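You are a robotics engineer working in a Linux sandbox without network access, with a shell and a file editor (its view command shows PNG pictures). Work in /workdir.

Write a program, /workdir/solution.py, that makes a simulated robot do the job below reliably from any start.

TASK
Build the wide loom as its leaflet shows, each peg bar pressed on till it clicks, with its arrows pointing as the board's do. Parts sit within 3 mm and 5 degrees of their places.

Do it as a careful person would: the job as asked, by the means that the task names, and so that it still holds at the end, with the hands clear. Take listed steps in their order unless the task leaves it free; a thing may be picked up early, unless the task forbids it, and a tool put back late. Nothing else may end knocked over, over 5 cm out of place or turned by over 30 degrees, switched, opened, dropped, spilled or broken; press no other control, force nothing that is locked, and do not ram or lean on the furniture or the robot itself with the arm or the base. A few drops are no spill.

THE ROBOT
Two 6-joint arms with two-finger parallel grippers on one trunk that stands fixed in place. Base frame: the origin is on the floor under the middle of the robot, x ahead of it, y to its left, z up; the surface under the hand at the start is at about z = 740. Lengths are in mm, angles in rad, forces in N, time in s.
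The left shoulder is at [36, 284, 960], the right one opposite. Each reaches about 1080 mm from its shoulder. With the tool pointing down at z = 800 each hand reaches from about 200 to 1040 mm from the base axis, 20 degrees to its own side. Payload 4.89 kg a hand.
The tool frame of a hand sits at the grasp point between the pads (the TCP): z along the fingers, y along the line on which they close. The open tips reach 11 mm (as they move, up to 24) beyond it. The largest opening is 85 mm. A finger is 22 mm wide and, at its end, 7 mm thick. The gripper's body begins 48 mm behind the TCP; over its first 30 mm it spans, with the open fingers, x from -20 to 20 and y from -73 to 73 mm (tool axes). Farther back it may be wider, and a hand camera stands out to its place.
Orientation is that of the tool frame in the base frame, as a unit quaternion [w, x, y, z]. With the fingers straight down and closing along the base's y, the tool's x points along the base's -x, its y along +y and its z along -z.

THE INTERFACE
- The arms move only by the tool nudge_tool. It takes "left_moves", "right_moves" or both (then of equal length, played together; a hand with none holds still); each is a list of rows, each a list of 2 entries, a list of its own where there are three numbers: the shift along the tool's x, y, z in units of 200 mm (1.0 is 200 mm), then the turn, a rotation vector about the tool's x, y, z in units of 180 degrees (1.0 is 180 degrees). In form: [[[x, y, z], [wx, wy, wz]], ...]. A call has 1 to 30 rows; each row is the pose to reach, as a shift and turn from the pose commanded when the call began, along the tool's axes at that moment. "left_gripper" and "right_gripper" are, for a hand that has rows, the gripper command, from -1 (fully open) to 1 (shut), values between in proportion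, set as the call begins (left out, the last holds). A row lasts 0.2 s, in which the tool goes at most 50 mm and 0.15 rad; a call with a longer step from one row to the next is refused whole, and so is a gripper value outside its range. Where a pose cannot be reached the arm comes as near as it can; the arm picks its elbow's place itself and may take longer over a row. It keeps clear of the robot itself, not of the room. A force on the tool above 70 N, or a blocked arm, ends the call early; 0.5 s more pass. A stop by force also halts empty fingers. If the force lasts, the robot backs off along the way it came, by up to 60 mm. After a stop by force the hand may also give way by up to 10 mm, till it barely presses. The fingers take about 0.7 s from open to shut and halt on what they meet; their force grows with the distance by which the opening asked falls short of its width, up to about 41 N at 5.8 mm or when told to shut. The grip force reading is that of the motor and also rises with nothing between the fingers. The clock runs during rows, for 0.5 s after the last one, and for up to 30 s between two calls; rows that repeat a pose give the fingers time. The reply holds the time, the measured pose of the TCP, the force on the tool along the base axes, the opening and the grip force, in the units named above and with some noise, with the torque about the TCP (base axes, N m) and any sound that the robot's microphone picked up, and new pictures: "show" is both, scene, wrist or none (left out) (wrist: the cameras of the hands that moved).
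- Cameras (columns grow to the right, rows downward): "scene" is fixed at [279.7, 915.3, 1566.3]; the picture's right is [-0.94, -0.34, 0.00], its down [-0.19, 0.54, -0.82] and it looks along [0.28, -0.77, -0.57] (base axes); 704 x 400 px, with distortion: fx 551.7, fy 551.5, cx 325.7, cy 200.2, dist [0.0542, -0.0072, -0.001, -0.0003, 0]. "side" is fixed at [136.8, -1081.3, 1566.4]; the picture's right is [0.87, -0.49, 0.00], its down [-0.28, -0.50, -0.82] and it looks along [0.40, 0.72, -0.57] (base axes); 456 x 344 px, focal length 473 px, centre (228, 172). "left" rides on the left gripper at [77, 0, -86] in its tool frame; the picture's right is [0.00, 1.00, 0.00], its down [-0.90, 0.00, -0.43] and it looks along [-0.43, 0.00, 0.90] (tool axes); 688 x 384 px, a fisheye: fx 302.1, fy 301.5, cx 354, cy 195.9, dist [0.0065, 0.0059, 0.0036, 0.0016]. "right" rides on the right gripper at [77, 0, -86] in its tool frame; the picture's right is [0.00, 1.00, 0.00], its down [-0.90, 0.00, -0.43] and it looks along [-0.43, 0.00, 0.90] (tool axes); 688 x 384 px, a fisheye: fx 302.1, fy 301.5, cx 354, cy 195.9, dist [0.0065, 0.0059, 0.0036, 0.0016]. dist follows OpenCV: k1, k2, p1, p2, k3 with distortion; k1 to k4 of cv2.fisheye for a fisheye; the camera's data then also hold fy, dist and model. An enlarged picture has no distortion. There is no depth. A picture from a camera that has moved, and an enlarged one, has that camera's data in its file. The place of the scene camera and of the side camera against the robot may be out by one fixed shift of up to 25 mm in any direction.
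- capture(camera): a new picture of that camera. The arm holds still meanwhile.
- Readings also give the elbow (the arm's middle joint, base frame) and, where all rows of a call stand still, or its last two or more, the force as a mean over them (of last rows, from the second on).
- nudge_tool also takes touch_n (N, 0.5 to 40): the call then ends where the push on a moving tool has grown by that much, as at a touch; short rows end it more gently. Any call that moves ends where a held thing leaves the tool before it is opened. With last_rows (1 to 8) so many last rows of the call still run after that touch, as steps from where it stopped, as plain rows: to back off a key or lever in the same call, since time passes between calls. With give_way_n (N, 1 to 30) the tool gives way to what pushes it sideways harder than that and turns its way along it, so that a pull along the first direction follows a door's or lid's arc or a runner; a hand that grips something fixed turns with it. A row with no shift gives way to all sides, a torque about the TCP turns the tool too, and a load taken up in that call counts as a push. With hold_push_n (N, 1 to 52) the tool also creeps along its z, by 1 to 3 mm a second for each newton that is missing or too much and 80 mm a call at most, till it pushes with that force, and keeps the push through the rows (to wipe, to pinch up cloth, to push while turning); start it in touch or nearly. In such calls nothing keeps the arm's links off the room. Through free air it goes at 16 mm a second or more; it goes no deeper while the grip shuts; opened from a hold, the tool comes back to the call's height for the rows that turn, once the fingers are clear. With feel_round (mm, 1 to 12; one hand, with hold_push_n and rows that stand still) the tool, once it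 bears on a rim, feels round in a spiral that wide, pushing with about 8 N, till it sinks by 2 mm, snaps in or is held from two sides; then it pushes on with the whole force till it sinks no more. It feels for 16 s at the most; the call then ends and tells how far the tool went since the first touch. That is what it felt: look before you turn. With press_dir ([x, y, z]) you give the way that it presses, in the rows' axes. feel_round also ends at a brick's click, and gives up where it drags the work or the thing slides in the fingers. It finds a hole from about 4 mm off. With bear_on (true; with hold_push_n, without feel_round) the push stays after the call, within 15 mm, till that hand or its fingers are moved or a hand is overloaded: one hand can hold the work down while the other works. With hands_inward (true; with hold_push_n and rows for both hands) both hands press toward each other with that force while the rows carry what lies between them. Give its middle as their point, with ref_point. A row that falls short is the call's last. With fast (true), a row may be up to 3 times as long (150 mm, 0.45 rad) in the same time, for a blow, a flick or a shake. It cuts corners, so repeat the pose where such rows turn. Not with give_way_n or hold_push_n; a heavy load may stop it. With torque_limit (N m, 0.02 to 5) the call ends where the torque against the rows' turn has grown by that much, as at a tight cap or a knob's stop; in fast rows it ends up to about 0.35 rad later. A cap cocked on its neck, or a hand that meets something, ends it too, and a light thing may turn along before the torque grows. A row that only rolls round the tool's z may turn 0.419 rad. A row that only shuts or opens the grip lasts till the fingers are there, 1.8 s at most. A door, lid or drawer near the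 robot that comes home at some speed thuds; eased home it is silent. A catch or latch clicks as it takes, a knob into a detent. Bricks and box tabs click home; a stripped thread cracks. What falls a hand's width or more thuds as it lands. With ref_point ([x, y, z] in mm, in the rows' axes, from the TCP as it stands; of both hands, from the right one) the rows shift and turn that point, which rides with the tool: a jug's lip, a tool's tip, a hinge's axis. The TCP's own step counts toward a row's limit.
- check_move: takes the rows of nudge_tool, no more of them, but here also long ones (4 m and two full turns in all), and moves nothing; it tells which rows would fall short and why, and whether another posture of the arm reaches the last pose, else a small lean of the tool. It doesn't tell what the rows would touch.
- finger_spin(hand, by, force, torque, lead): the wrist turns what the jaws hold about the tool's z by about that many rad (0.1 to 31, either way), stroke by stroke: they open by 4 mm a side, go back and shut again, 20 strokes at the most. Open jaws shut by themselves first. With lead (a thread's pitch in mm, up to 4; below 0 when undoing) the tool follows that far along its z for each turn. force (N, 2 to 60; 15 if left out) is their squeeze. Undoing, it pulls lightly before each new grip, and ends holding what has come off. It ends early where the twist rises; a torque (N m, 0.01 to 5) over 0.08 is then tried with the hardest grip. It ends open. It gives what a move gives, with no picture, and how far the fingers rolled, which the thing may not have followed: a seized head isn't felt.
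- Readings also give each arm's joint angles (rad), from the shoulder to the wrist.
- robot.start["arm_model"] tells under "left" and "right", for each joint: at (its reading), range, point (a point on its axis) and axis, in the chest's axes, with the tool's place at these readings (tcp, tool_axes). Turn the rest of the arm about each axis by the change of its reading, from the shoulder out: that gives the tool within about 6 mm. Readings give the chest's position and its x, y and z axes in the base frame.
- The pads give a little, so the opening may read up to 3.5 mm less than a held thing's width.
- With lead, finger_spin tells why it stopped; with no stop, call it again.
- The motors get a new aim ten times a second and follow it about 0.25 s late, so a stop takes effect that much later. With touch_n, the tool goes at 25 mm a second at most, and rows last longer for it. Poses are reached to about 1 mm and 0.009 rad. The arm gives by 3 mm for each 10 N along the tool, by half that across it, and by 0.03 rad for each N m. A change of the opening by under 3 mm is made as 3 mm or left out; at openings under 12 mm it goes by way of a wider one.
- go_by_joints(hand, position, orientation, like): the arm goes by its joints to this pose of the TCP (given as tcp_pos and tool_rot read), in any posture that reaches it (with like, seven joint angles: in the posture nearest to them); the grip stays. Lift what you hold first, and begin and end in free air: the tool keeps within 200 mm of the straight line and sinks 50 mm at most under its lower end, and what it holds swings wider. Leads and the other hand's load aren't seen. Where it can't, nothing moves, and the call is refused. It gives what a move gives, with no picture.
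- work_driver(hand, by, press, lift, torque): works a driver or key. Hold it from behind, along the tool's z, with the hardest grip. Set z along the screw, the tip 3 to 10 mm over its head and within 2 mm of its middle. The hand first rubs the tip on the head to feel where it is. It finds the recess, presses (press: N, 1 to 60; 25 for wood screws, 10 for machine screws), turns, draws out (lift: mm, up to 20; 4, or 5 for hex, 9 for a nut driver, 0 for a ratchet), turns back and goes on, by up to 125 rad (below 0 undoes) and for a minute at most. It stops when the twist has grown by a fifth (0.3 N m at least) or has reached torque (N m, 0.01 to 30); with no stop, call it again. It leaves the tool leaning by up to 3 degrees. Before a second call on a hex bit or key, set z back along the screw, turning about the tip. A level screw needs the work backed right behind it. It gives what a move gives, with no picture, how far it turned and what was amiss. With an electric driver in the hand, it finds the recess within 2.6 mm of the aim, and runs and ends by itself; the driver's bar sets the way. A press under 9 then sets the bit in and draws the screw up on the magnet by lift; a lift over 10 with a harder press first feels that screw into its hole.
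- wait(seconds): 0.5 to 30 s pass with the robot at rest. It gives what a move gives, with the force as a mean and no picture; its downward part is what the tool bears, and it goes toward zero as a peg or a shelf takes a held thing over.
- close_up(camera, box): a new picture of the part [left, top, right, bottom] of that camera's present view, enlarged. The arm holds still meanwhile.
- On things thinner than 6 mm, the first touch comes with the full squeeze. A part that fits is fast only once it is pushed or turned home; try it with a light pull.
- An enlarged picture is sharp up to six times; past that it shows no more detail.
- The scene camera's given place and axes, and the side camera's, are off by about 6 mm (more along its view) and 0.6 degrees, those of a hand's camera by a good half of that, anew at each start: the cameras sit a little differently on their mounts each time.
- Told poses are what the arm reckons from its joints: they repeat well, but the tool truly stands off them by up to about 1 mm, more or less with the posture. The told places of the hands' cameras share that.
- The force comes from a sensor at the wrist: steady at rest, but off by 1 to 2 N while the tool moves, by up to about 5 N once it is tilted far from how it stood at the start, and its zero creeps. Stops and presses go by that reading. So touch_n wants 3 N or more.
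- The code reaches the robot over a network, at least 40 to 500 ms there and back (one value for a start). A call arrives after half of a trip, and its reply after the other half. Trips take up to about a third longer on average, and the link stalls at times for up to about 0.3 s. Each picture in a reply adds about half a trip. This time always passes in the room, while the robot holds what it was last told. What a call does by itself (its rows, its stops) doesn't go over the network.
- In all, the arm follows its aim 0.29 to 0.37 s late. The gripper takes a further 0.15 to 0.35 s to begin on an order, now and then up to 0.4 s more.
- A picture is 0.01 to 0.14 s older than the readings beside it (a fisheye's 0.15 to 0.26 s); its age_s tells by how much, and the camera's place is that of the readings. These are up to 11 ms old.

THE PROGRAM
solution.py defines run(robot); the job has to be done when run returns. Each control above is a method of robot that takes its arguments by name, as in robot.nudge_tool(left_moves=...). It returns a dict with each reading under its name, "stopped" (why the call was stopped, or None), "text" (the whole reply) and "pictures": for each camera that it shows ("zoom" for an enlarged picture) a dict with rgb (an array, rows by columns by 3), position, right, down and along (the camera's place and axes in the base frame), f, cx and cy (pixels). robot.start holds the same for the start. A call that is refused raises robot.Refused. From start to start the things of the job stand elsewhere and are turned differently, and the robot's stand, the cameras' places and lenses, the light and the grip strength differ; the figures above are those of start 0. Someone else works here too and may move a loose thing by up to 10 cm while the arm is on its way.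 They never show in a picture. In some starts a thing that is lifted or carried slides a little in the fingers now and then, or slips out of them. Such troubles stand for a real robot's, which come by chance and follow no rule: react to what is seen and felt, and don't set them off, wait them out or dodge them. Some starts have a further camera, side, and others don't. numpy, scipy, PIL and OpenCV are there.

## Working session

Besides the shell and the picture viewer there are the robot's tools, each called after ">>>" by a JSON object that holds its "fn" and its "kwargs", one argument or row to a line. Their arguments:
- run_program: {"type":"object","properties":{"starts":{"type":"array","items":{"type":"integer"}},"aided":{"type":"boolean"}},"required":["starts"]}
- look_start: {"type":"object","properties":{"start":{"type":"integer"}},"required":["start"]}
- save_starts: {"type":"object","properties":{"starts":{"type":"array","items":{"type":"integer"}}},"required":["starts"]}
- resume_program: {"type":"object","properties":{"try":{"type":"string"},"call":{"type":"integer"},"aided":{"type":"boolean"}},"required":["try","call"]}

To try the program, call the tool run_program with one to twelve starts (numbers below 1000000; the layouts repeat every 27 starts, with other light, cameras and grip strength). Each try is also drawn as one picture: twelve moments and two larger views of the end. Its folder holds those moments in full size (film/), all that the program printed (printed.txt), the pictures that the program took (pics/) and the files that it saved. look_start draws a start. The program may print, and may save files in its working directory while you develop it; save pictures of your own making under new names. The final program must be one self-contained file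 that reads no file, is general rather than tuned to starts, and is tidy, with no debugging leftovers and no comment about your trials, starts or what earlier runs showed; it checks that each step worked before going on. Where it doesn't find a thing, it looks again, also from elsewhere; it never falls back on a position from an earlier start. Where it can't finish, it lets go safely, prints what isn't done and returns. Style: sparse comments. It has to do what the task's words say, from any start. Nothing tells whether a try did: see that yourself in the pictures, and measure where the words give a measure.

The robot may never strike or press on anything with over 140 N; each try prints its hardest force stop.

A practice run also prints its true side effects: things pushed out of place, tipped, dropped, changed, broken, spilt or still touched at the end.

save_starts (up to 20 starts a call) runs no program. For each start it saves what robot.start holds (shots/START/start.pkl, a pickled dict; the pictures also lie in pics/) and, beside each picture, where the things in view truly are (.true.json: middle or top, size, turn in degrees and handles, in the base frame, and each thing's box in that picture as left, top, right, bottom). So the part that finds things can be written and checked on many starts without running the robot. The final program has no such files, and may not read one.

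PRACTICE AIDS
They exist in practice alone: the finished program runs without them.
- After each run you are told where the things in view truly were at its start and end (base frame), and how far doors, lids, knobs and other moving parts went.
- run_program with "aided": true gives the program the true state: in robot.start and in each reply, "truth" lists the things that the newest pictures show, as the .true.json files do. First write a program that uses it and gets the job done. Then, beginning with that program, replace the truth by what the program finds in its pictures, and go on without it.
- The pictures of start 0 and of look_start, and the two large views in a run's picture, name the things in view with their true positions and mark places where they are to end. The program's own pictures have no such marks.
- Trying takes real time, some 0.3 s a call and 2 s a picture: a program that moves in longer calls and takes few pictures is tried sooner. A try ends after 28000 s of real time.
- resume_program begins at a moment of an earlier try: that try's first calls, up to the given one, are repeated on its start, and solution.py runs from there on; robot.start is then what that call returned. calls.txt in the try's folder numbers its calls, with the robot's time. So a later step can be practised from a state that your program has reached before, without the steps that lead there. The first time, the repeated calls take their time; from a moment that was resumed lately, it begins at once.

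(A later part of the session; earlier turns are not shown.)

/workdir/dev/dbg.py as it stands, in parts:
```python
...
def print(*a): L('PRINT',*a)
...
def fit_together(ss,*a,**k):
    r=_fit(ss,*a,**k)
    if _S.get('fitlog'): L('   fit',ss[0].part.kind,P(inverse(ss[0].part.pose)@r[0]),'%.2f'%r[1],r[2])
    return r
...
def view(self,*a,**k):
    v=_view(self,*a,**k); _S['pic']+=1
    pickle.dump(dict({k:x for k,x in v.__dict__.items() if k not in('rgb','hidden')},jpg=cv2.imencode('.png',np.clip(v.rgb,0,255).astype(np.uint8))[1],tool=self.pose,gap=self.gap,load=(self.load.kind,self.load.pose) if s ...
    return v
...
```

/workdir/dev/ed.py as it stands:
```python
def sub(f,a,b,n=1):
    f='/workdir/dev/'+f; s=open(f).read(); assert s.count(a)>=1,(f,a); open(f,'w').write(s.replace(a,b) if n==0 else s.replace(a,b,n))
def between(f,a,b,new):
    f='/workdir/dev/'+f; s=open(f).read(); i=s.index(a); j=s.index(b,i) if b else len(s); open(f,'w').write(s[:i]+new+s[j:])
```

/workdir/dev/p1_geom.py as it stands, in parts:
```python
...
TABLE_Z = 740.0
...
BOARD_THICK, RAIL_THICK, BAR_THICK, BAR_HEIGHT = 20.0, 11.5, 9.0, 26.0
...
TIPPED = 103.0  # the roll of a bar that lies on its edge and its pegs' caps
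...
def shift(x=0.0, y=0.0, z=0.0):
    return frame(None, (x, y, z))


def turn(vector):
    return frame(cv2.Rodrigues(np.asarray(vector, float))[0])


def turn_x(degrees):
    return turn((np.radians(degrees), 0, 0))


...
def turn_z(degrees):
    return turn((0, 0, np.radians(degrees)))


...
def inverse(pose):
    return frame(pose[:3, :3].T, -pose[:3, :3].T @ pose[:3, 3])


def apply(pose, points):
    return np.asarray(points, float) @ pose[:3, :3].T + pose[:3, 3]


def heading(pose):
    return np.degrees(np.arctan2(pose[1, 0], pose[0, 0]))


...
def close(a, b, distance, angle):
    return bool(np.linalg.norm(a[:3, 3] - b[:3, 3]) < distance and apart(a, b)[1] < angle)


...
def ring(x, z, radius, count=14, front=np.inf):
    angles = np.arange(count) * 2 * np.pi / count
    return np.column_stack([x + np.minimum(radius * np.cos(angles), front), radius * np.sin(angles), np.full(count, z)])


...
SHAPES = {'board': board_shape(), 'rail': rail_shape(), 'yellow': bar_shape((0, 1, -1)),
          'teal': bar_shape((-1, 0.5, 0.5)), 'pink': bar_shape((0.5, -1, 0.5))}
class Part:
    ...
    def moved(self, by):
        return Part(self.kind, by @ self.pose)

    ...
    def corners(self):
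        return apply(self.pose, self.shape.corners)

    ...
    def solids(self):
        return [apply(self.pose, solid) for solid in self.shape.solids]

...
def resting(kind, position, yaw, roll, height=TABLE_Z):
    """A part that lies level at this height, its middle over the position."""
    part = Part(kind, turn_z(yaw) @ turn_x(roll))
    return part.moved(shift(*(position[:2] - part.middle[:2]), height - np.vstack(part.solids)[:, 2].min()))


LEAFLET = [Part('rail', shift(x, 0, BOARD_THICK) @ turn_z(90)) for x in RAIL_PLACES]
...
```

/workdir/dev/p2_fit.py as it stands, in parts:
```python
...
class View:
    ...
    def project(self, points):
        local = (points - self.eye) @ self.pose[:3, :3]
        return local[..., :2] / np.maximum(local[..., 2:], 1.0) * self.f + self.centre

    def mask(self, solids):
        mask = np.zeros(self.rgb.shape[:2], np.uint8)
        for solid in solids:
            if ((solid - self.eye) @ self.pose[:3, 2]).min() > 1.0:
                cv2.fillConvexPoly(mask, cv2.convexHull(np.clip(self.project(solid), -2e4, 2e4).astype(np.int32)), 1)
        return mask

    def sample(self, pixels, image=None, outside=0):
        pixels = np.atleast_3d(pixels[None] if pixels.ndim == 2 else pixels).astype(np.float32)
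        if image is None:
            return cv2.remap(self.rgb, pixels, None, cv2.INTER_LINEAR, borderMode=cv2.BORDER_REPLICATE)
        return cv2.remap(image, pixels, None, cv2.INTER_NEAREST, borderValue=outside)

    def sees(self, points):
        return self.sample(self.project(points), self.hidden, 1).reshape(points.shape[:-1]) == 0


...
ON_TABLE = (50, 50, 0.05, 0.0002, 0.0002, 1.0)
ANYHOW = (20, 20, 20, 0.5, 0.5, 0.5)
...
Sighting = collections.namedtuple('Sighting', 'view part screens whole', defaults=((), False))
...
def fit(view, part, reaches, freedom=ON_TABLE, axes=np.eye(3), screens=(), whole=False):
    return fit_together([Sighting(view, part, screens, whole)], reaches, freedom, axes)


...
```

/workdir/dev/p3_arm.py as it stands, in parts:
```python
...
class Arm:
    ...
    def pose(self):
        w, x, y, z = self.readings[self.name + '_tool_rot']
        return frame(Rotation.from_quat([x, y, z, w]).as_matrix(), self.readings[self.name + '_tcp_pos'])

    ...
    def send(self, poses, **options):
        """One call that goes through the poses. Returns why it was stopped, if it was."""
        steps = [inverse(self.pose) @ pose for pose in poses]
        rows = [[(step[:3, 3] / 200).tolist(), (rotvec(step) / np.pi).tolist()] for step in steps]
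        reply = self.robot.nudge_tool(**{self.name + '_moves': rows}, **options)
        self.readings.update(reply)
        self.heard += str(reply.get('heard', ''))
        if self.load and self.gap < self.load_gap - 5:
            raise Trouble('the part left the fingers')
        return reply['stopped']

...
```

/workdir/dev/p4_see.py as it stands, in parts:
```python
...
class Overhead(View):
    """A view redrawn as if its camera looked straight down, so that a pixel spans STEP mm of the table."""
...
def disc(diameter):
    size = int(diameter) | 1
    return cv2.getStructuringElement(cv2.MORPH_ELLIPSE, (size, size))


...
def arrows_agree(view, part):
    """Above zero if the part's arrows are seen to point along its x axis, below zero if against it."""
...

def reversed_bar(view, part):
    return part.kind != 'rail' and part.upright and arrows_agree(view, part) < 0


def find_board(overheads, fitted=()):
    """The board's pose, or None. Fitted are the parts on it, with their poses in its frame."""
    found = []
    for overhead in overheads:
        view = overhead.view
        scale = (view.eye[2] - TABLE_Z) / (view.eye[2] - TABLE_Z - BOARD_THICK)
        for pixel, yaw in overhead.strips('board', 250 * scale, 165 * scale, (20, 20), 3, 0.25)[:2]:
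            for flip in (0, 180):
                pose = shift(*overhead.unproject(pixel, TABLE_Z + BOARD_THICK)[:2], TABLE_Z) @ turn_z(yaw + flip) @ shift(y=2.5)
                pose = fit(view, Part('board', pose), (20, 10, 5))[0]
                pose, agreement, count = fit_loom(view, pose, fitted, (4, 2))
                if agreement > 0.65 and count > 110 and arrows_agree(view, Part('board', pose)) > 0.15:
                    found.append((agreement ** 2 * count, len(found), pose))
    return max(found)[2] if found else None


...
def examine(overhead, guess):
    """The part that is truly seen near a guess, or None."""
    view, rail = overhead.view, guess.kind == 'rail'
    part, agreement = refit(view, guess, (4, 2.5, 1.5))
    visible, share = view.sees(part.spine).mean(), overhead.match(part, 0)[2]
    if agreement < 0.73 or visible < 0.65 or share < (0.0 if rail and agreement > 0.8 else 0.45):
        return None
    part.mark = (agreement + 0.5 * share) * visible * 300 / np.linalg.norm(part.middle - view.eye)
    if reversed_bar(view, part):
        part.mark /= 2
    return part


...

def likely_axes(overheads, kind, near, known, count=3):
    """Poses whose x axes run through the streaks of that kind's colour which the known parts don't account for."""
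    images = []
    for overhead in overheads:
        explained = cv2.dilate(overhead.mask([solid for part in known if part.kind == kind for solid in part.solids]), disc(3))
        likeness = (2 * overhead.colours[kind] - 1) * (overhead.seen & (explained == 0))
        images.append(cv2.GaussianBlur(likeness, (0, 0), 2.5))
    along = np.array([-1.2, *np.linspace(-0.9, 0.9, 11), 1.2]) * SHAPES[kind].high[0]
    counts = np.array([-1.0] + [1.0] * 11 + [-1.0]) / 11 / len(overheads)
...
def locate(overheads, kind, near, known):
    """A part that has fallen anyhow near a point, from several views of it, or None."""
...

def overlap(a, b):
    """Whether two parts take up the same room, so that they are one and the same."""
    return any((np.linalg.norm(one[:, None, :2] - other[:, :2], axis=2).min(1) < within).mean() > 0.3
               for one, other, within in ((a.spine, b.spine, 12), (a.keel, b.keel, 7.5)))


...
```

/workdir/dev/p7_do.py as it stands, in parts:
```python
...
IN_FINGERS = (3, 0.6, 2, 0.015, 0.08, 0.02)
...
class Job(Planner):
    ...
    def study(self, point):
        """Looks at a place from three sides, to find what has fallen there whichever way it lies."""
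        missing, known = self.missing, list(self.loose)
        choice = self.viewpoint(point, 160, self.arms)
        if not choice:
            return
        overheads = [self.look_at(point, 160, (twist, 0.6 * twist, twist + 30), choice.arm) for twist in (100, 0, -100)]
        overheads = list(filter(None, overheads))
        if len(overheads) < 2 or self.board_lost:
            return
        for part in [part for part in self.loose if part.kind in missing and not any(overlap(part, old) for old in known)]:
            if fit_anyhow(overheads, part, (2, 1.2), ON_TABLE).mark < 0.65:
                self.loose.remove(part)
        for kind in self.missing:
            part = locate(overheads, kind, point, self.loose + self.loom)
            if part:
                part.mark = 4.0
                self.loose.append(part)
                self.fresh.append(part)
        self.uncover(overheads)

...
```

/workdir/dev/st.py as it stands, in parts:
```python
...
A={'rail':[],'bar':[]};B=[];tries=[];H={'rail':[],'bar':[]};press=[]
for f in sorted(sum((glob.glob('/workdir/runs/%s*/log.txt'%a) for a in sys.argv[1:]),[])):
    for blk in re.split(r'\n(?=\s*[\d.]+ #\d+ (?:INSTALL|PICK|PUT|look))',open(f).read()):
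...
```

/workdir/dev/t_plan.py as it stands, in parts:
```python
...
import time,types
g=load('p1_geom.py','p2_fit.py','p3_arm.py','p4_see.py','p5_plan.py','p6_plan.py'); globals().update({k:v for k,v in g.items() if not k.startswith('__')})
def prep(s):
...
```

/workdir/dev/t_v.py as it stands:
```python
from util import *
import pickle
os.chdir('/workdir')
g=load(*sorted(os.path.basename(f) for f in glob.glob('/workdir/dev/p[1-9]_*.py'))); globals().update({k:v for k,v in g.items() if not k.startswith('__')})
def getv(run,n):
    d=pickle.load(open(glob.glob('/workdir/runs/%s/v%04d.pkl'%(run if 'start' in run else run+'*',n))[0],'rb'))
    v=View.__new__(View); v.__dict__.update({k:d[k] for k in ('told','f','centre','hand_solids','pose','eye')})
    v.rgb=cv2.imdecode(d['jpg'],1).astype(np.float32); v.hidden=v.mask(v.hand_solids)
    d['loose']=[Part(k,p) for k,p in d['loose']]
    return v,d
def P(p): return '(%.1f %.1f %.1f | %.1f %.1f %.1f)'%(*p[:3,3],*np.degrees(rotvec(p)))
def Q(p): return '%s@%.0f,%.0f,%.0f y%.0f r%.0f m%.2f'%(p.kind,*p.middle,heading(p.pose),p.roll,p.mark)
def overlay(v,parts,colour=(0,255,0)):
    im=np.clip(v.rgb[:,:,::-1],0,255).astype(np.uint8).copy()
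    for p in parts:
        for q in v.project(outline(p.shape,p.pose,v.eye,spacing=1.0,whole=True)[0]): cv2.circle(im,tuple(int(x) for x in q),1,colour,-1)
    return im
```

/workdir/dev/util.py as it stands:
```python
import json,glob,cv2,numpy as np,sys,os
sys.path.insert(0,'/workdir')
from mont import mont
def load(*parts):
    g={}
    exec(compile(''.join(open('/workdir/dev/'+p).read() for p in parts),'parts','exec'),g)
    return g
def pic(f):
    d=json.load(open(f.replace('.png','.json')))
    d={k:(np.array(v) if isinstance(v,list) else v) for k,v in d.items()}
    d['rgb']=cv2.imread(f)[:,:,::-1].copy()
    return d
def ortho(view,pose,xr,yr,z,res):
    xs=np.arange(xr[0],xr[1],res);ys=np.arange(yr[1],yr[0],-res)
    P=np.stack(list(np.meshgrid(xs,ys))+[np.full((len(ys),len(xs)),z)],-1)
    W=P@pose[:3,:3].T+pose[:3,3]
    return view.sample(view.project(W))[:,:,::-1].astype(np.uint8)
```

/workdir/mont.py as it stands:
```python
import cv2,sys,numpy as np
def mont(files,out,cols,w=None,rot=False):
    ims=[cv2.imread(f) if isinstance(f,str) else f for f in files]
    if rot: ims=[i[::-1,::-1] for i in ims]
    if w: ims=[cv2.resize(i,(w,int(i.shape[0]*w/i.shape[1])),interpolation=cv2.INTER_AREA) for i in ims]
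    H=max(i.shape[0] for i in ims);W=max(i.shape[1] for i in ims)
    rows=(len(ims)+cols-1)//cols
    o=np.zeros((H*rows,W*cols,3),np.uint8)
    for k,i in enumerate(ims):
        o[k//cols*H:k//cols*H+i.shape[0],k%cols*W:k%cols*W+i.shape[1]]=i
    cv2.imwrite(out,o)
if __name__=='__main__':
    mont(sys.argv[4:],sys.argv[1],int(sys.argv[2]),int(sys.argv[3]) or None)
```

View /workdir/pics/a.png

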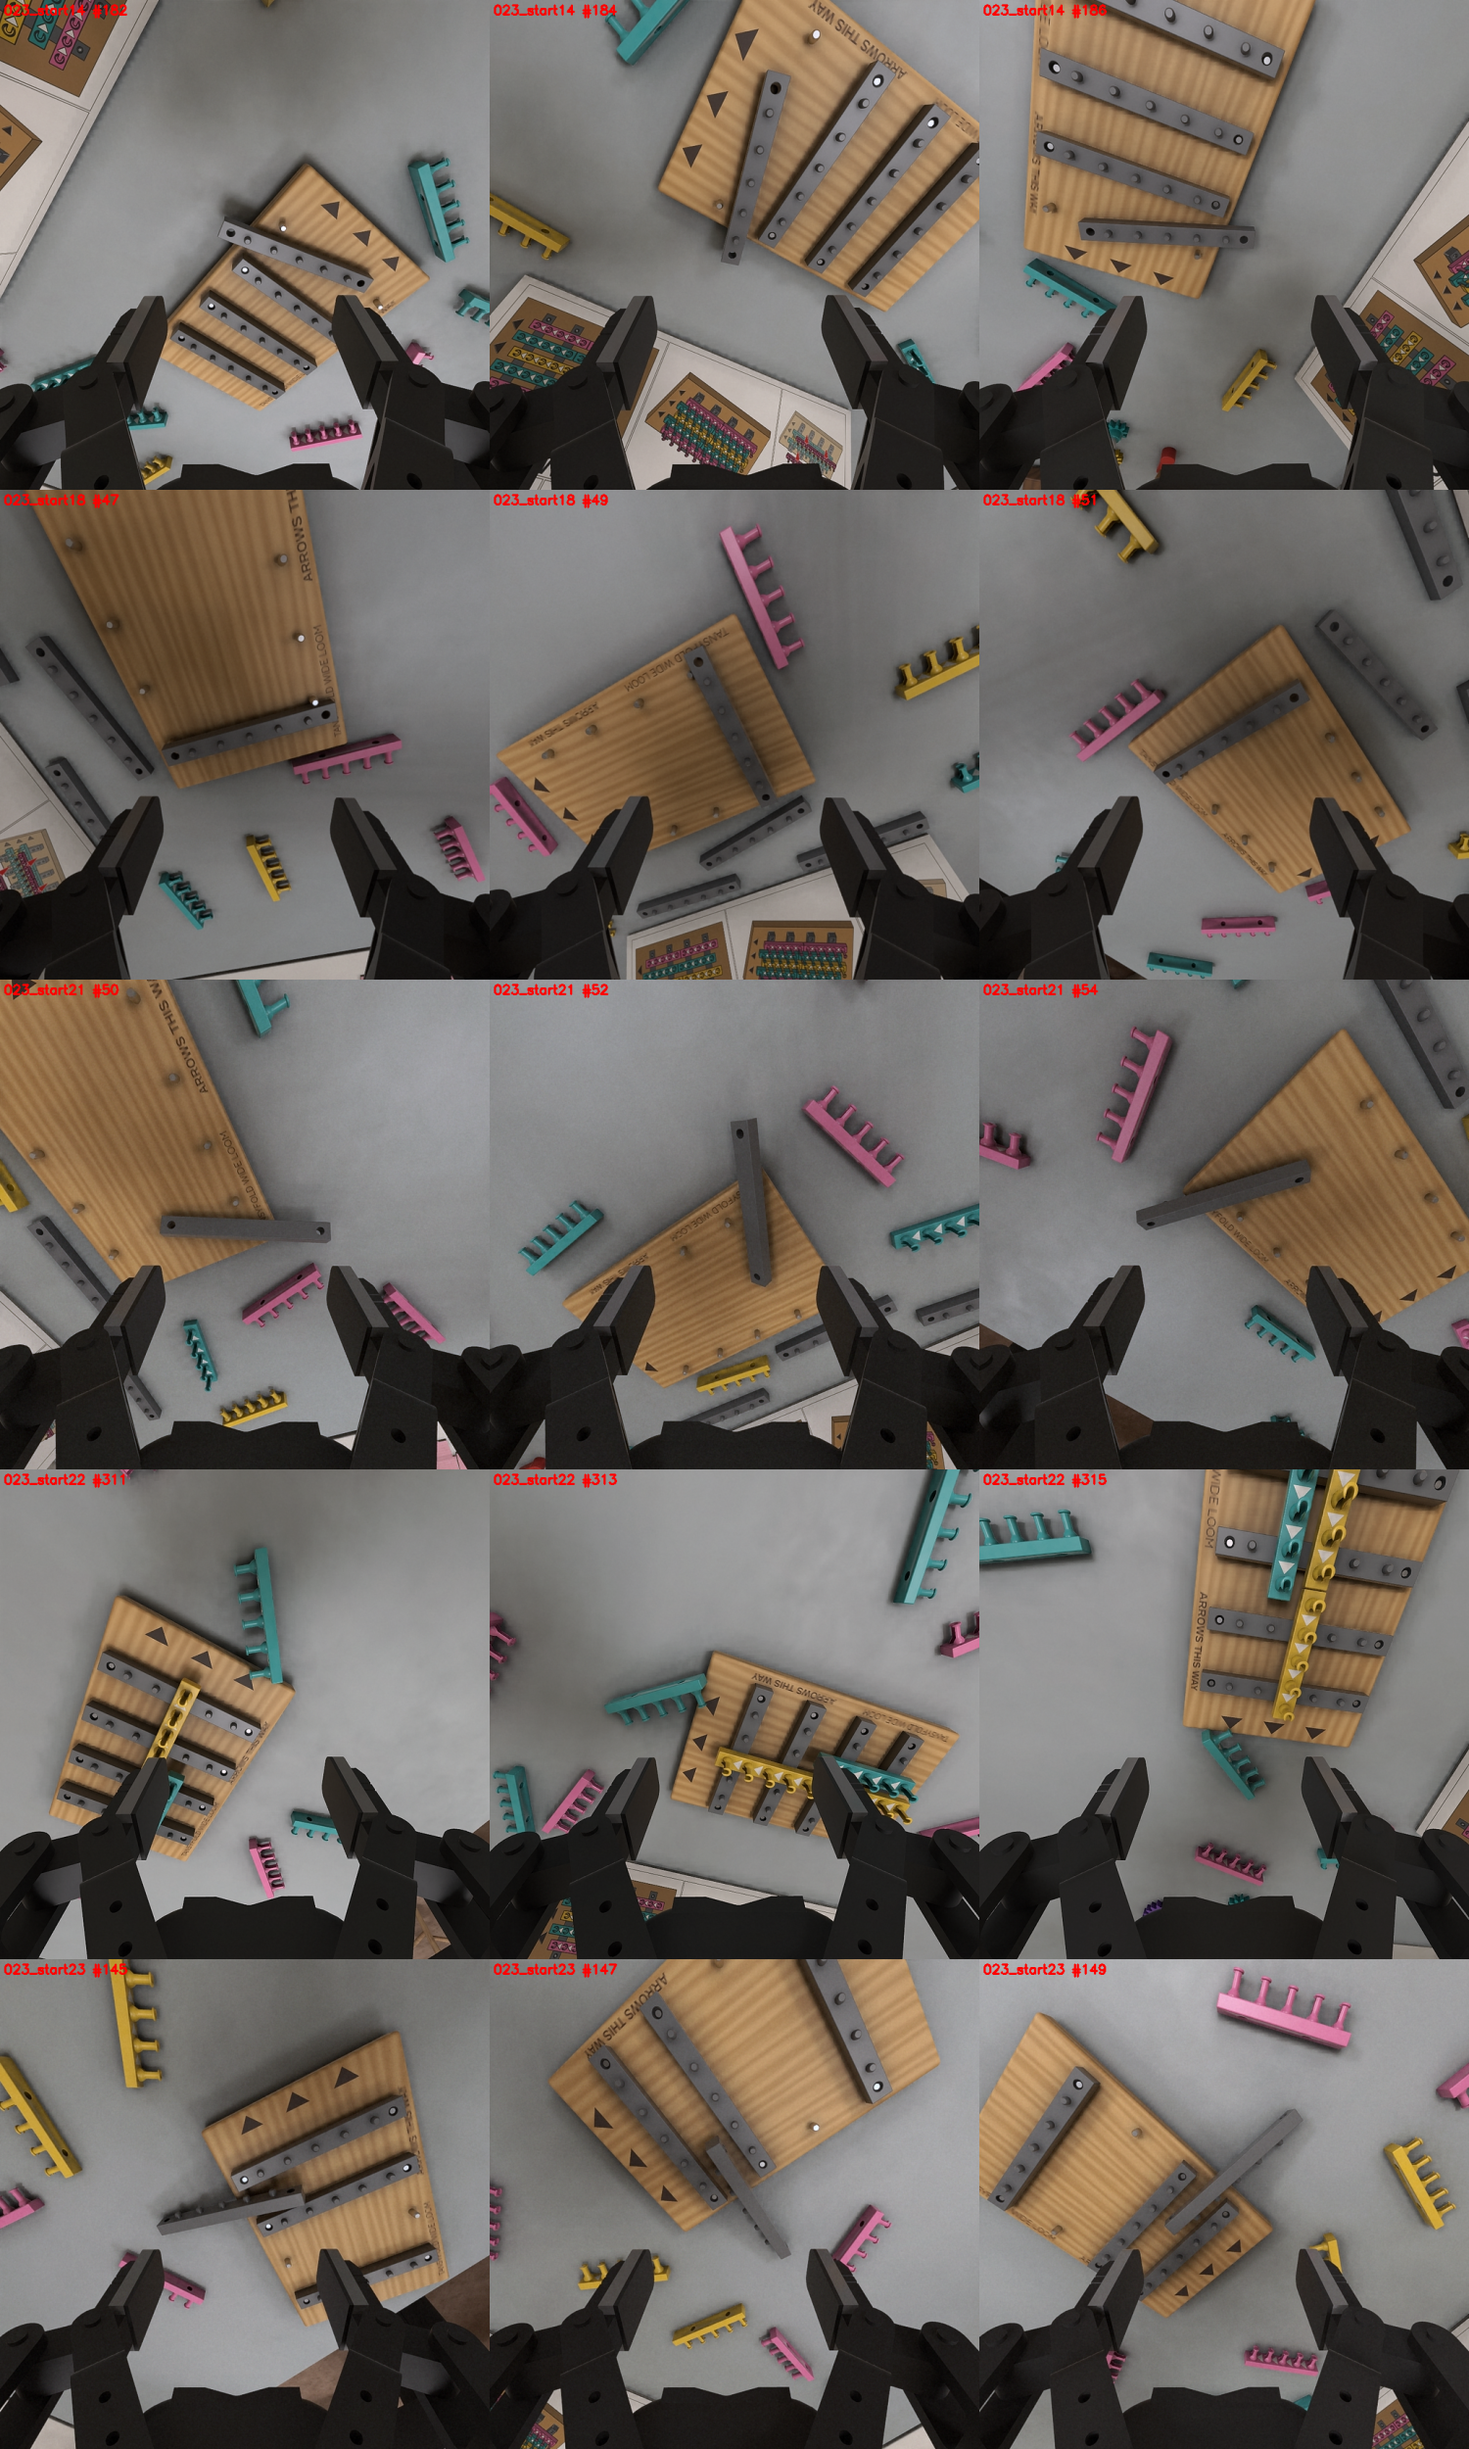

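```bash
cd /workdir; cat > dev/t_loc.py <<'E'
import sys; sys.path.insert(0,'/workdir/dev'); sys.path.insert(0,'/workdir')
from t_v import *
from mont import mont
import re,time
def cases(*runs):
    out=[]
    for f in sorted(sum((glob.glob('runs/%s*/log.txt'%r) for r in runs),[])):
        L=open(f).read().split('\n'); run=f.split('/')[1]; first=False
        for i,l in enumerate(L):
            if 'DROP' in l or 'left the fingers' in l: first=True
            if 'Fitted' in l: first=False
            if 'LOCATE' in l:
                looks=[x for x in L[max(i-5,0):i] if ' look ' in x][-3:]
                pt=looks[-1].split('[')[1].split(']')[0]
                ns=[int(x.split()[1][1:]) for x in looks if pt in x and 'None' not in x]
                out.append((run,ns,np.array(pt.split(),float),l.split()[3],first,' '.join(l.split()[4:]))); first=False
    return out
def setup(c):
    run,ns,pt,kind,_,_=c
    V=[getv(run,n) for n in ns]; d=V[-1][1]
    known=d['loose']+[Part('board',d['board'])]+[LEAFLET[i].moved(d['board']) for i in d['fitted']]
    known=[p for p in known if abs(p.pose[2,0])<.01 and p.corners[:,2].min()>737 and (abs(p.roll)<110)]
    return [Overhead(v) for v,_ in V],kind,pt,known
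def Z(p): return p and '%s p%.0f'%(Q(p),np.degrees(np.arcsin(p.pose[2,0])))
def crop(o,p,size=240):
    im=overlay(o.view,[p] if p else [])
    if not p: return cv2.resize(im,(size,size))
    c=o.view.project(p.middle); r=o.view.f*85/np.linalg.norm(p.middle-o.eye)
    return cv2.warpAffine(im,np.array([[size/2/r,0,size/2-c[0]*size/2/r],[0,size/2/r,size/2-c[1]*size/2/r]]),(size,size),flags=cv2.INTER_AREA)
if __name__=='__main__':
    C=[c for c in cases(*sys.argv[1].split(',')) if c[4]]
    sel=list(map(int,sys.argv[2:])) or range(len(C)); ims=[]
    for i in sel:
        c=C[i]; a=setup(c); t=time.time(); p=locate(*a)
        print(i,c[0][4:],c[1][-1],Z(p),'%.0fs'%(time.time()-t),'| was',c[5][:36])
        im=crop(a[0][1],p); cv2.putText(im,str(i),(3,18),0,0.7,(0,0,255),2); ims.append(im)
    mont(ims,'pics/a.png',6)
E
cat > /tmp/a.py <<'E'
import sys; sys.path.insert(0,'/workdir/dev')
from t_loc import *
C=[c for c in cases('023') if c[4]]
for i,c in enumerate(C):
    if c[3]=='rail' or 'start22' in c[0]:
        a=setup(c); print(i,c[0],c[1],c[2],c[5][:40]); print('    ',[Z(Part(c[3],p)) for p in likely_axes(*a,count=6)])
E
python3 /tmp/a.py
```

```text
0 023_start14 [48, 50, 52] [643. -72.] rail@726,68 y86 r-140 m0.60 z4 pitch -6 
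     ['rail@727,67,755 y85 r0 m0.00 p-2', 'rail@699,-109,765 y102 r0 m0.00 p6']
1 023_start14 [182, 184, 186] [652. -69.] None 1.7s
     ['rail@794,52,755 y89 r0 m0.00 p-2', 'rail@661,-69,754 y92 r0 m0.00 p-1', 'rail@623,-54,763 y162 r0 m0.00 p9', 'rail@571,3,783 y-0 r0 m0.00 p5', 'rail@662,69,753 y83 r0 m0.00 p-0']
2 023_start15 [70, 72, 74] [ 868. -125.] rail@940,-92 y88 r-90 m0.85 z8 pitch -0 
     ['rail@937,-95,753 y88 r0 m0.00 p-1', 'rail@959,-100,755 y71 r0 m0.00 p3']
7 023_start18 [47, 49, 51] [777.  34.] rail@906,-15 y100 r173 m0.89 z1 pitch -0
     ['rail@907,-14,753 y107 r0 m0.00 p0', 'rail@951,71,792 y101 r0 m0.00 p20', 'rail@901,169,846 y179 r0 m0.00 p-15']
10 023_start20 [132, 134, 136] [621.  84.] rail@620,116 y175 r90 m0.87 z8 pitch 0 1
     ['rail@623,121,754 y-5 r0 m0.00 p-1', 'rail@586,172,759 y96 r0 m0.00 p-6', 'rail@616,172,756 y93 r0 m0.00 p-2', 'rail@613,-62,780 y1 r0 m0.00 p1', 'rail@588,153,754 y61 r0 m0.00 p-0']
13 023_start21 [50, 52, 54] [613.  37.] None 1.5s
     ['rail@589,69,790 y159 r0 m0.00 p-37', 'rail@560,-121,756 y92 r0 m0.00 p3']
14 023_start22 [133, 135, 137] [735. -42.] yellow@755,-49 y81 r100 m0.87 z41 pitch 
     ['yellow@748,-47,798 y81 r0 m0.00 p-4']
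15 023_start22 [311, 313, 315] [ 689. -192.] teal@713,-53 y92 r170 m0.95 z28 pitch -0
     ['teal@709,-264,774 y129 r0 m0.00 p8', 'teal@710,-53,789 y95 r0 m0.00 p5']
16 023_start23 [145, 147, 149] [602. -48.] None 0.9s
     ['rail@612,-14,783 y72 r0 m0.00 p-26']
```

```bash
cd /workdir; cat > /tmp/a.py <<'E'
import sys; sys.path.insert(0,'/workdir/dev')
from t_loc import *
C=[c for c in cases('023') if c[4]]; ims=[]
for i in (1,7,13,16):
    O,kind,pt,known=setup(C[i])
    for o in O:
        im=(o.colours['rail']*255*o.seen+60*~o.seen).astype(np.uint8)
        c=o.project(np.array([*pt,760.])); M=np.array([[1.6,0,200-1.6*c[0]],[0,1.6,200-1.6*c[1]]])
        ims.append(cv2.cvtColor(cv2.warpAffine(im,M,(400,400)),cv2.COLOR_GRAY2BGR))
mont(ims,'pics/a.png',6,260)
E
python3 /tmp/a.py
```

```text
(no output)
```

View /workdir/pics/a.png

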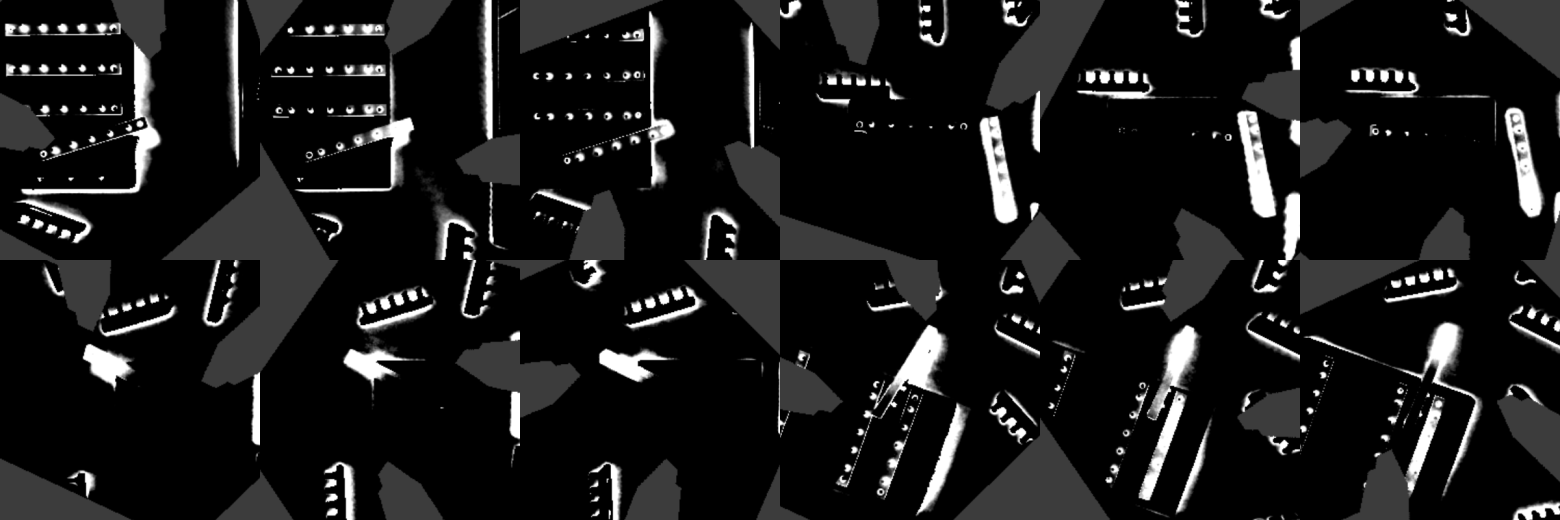

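```bash
cd /workdir; cat > /tmp/a.py <<'E'
import sys; sys.path.insert(0,'/workdir/dev')
from t_loc import *
def studs(view,rail,xs=(-48,-24,0,24,48)):
    rings=np.array([np.vstack([ring(x,RAIL_THICK,3.3,12),ring(x,RAIL_THICK+3,2.7,12)]) for x in xs])
    pts=apply(rail.pose,rings)
    light=np.log(view.sample(view.project(pts)).mean(2)+12)
    vis=view.sees(pts).all(1)
    return np.median(np.ptp(light,axis=1)[vis]) if vis.any() else np.nan
R=[]
for f in sorted(glob.glob('runs/022*/v00*.pkl')+glob.glob('runs/023*/v00*.pkl'))[::3]:
    run=f.split('/')[1]; v,d=getv(run,int(f[-8:-4]))
    ps=[p for p in d['loose'] if p.kind=='rail' and p.upright]
    if d['load'] and d['load'][0]=='rail': ps=[Part('rail',d['tool']@d['load'][1])]
    for p in ps:
        if v.sees(p.spine).mean()>.65:
            pose,a,c=fit(v,p,(4,2.5,1.5),*([IN_FINGERS,d['tool'][:3,:3]] if d['load'] else []))
            if a>.73: q=Part('rail',pose); R.append((studs(v,q),studs(v,q,(-36,-12,12,36)),np.linalg.norm(q.middle-v.eye),bool(d['load'])))
R=np.array(R)
for lo,hi in ((0,180),(180,260),(260,340),(340,900)):
    m=(R[:,2]>lo)&(R[:,2]<hi); print(lo,m.sum(),np.percentile(R[m,0],[0,5,50]).round(2),np.percentile(R[m,1],[50,95,100]).round(2))
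E
python3 /tmp/a.py
```

```text
0 49 [0.21 0.41 0.57] [0.12 0.27 0.42]
180 24 [0.38 0.38 0.49] [0.06 0.09 0.12]
260 18 [0.46 0.47 0.64] [0.06 0.1  0.12]
340 5 [0.39 0.4  0.48] [0.07 0.09 0.1 ]
```

```bash
cd /workdir/dev; python3 - <<'E'
from ed import *
between('p4_see.py','def reversed_bar','def find_board','''def stud_contrast(view, rail):
    """How much the brightness varies where a rail's studs should be; its underside is smooth."""
    points = apply(rail.pose, [knob * (1, 1.1, 1) - (0, 0, 0.5) for knob in rail.shape.knobs])
    light, visible = np.log(view.sample(view.project(points)).mean(2) + 12), view.sees(points).all(1)
    return np.median(np.ptp(light, axis=1)[visible]) if visible.any() else np.inf


def wrong_way(view, part):
    """Whether a part that is taken to stand upright is in truth end for end (a bar) or upside down (a rail)."""
    return part.upright and (stud_contrast(view, part) < 0.16 if part.kind == 'rail' else arrows_agree(view, part) < 0)


''')
sub('p4_see.py',"""    part.mark = (agreement + 0.5 * share) * visible * 300 / np.linalg.norm(part.middle - view.eye)
    if reversed_bar(view, part):
        part.mark /= 2
    return part
""","""    part.mark = (agreement + 0.5 * share) * visible * 300 / np.linalg.norm(part.middle - view.eye)
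    if wrong_way(view, part):
        part.mark *= 0.0 if rail else 0.5
    return part if part.mark else None
""")
sub('p7_do.py','reversed_bar','wrong_way',0)
between('p4_see.py','def likely_axes','def overlap','''def likely_axes(overheads, kind, near, known, count=5):
    """Poses whose x axes run through the streaks of that kind's colour which the known parts don't account for."""
    images = []
    for overhead in overheads:
        colour = overhead.colours[kind]
        if kind == 'rail':
            wood = overhead.mask([part.solids[0] for part in known if part.kind == 'board'])
            colour = np.where(wood, np.float32(overhead.saturation < 0.2), colour)
        explained = cv2.dilate(overhead.mask([solid for part in known if part.kind == kind for solid in part.solids]), disc(3))
        images.append(cv2.GaussianBlur((2 * colour - 1) * (overhead.seen & (explained == 0)), (0, 0), 2.5))
    along = np.array([-1.2, *np.linspace(-0.9, 0.9, 11), 1.2]) * SHAPES[kind].high[0]
    counts = np.array([-1.0] + [1.0] * 11 + [-1.0]) / 11 / len(overheads)

    def scores(lines):
        yaw, pitch = lines[..., 3], lines[..., 4]
        directions = np.stack([np.cos(yaw) * np.cos(pitch), np.sin(yaw) * np.cos(pitch), np.sin(pitch)], -1)
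        points = (lines[..., None, :3] + directions[..., None, :] * along[:, None]).reshape(-1, len(along), 3)
        seen = sum(overhead.sample(overhead.project(points), image) for overhead, image in zip(overheads, images)) @ counts
        return (seen - 0.05 * np.maximum(TABLE_Z + 4 - points[:, 1:-1, 2].min(1), 0)).reshape(yaw.shape)

    random = np.random.default_rng(0)
    lines = random.uniform((-140, -140, 5, 0, -0.25), (140, 140, 65, np.pi, 0.25), (32000, 5)) + (*near, TABLE_Z, 0, 0)
    lines = lines[np.argsort(-scores(lines))[:100]]
    for spread in (1, 0.7, 0.5, 0.35, 0.25, 0.15):
        tries = lines[:, None] + spread * random.normal(size=(100, 300, 5)) * (8, 8, 10, 0.15, 0.15)
        lines = tries[np.arange(100), scores(tries).argmax(1)]
    kept = []
    for line in lines[np.argsort(-scores(lines))]:
        part = Part(kind, shift(*line[:3]) @ turn((0, 0, line[3])) @ turn((0, -line[4], 0)) @ shift(z=-6.5))
        if len(kept) < count and scores(line[None])[0] > 0.1 and not any(close(part.pose, other.pose, 12, 10) for other in kept):
            kept.append(part)
    return [part.pose @ shift(z=6.5) for part in kept]


def fit_anyhow(overheads, part, reaches, freedom=ANYHOW):
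    """A part fitted to several views; its mark is the share of its edge points that agree. Also returns their number."""
    pose, agreement, count = fit_together([Sighting(overhead.view, part, (), True) for overhead in overheads], reaches, freedom)
    return Part(part.kind, pose, agreement), count


def sunk(part, others):
    """How deep a part reaches into the table or the others' bodies."""
    points = np.vstack([*part.solids, part.keel])
    depths = [TABLE_Z - points[:, 2]]
    for other in others:
        middle, half = other.shape.boxes[0]
        depths.append((half - np.abs(apply(inverse(other.pose), points) - middle)).min(1))
    return np.max(depths)


def locate(overheads, kind, near, known):
    """A part that has fallen anyhow near a point, from several views of it, or None."""
    def best_of(results, depth):
        results = [(part, count) for part, count in results if sunk(part, known) < depth]
        return [part for part, count in sorted(results, key=lambda result: (0.35 - result[0].mark) * result[1] ** 0.5)]

    turns = [turn_x(roll) for roll in range(0, 360, 30)] + [turn_x(roll) @ turn_z(180) for roll in (-30, 0, 30)]
    guesses = [Part(kind, axis @ way @ shift(z=-6.5)) for axis in likely_axes(overheads, kind, near, known) for way in turns]
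    found = best_of([fit_anyhow(overheads, part, (9, 6, 4, 2.5)) for part in guesses], 5)[:8]
    found = best_of([fit_anyhow(overheads, part, (4, 2.5, 1.5, 1.2)) for part in found], 3)
    if kind == 'rail':
        found = [part for part in found if part.pose[2, 2] < 0.6 or np.median([stud_contrast(o.view, part) for o in overheads]) > 0.2]
    if not found or found[0].mark < 0.6:
        return None
    best = found[0]
    roll = min((0, 90, -90, TIPPED, -TIPPED)[:3 if kind == 'rail' else 5], key=lambda roll: abs(roll - best.roll))
    level = resting(kind, best.middle, heading(best.pose), roll)
    return fit_anyhow(overheads, level, (2, 1.2), ON_TABLE)[0] if close(level.pose, best.pose, 3, 8) else best


''')
sub('p7_do.py',"ON_TABLE).mark < 0.65","ON_TABLE)[0].mark < 0.65")
E
cd ..; python3 dev/t_loc.py 023,019
```

```text
0 start14 52 rail@642,-72,768 y-146 r-1 m0.94 p-0 2s | was rail@726,68 y86 r-140 m0.60 z4 pitch
1 start14 186 rail@607,-84,769 y17 r4 m0.94 p-0 3s | was None 1.7s
2 start15 74 rail@940,-92,748 y88 r-90 m0.85 p-0 3s | was rail@940,-92 y88 r-90 m0.85 z8 pitch
3 start15 301 yellow@728,139,768 y-58 r-9 m0.94 p17 5s | was yellow@728,139 y-58 r-10 m0.94 z28 p
4 start15 503 teal@796,-75,789 y92 r90 m0.75 p-0 9s | was teal@796,-75 y92 r90 m0.75 z49 pitch
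5 start17 198 yellow@626,-77,785 y166 r-0 m0.78 p-0 9s | was yellow@626,-77 y166 r-0 m0.78 z45 pi
6 start17 737 pink@601,-33,811 y159 r-0 m0.72 p-0 10s | was pink@502,-113 y168 r-171 m0.77 z27 p
7 start18 51 rail@776,33,773 y-3 r-1 m0.93 p4 2s | was rail@906,-15 y100 r173 m0.89 z1 pitc
8 start19 301 teal@608,-36,780 y14 r-92 m0.78 p0 9s | was teal@608,-36 y14 r-92 m0.78 z40 pitc
9 start19 489 pink@677,20,785 y7 r-0 m0.91 p0 4s | was pink@677,20 y7 r-0 m0.92 z45 pitch 0
10 start20 136 rail@620,116,748 y175 r90 m0.86 p0 2s | was rail@620,116 y175 r90 m0.87 z8 pitch
11 start20 295 yellow@570,61,774 y71 r-110 m0.90 p-15 4s | was yellow@570,61 y71 r-110 m0.90 z34 pi
12 start20 495 teal@594,110,767 y67 r-5 m0.88 p-16 10s | was teal@594,110 y67 r-5 m0.87 z27 pitch
13 start21 54 rail@620,52,768 y153 r142 m0.97 p0 2s | was None 1.5s
14 start22 137 yellow@755,-49,781 y81 r100 m0.87 p-4 6s | was yellow@755,-49 y81 r100 m0.87 z41 pi
15 start22 315 teal@714,-257,759 y129 r90 m0.84 p12 4s | was teal@713,-53 y92 r170 m0.95 z28 pitc
16 start23 149 rail@602,-27,765 y64 r89 m0.80 p-14 2s | was None 0.9s
17 start24 269 teal@775,88,764 y86 r89 m0.89 p-19 4s | was teal@775,88 y86 r89 m0.89 z24 pitch 
18 start24 447 teal@730,11,811 y-82 r0 m0.94 p0 10s | was teal@730,11 y-82 r0 m0.94 z71 pitch 
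19 start24 635 pink@734,34,786 y91 r-100 m0.82 p-1 5s | was pink@682,5 y90 r-175 m0.83 z28 pitch
```

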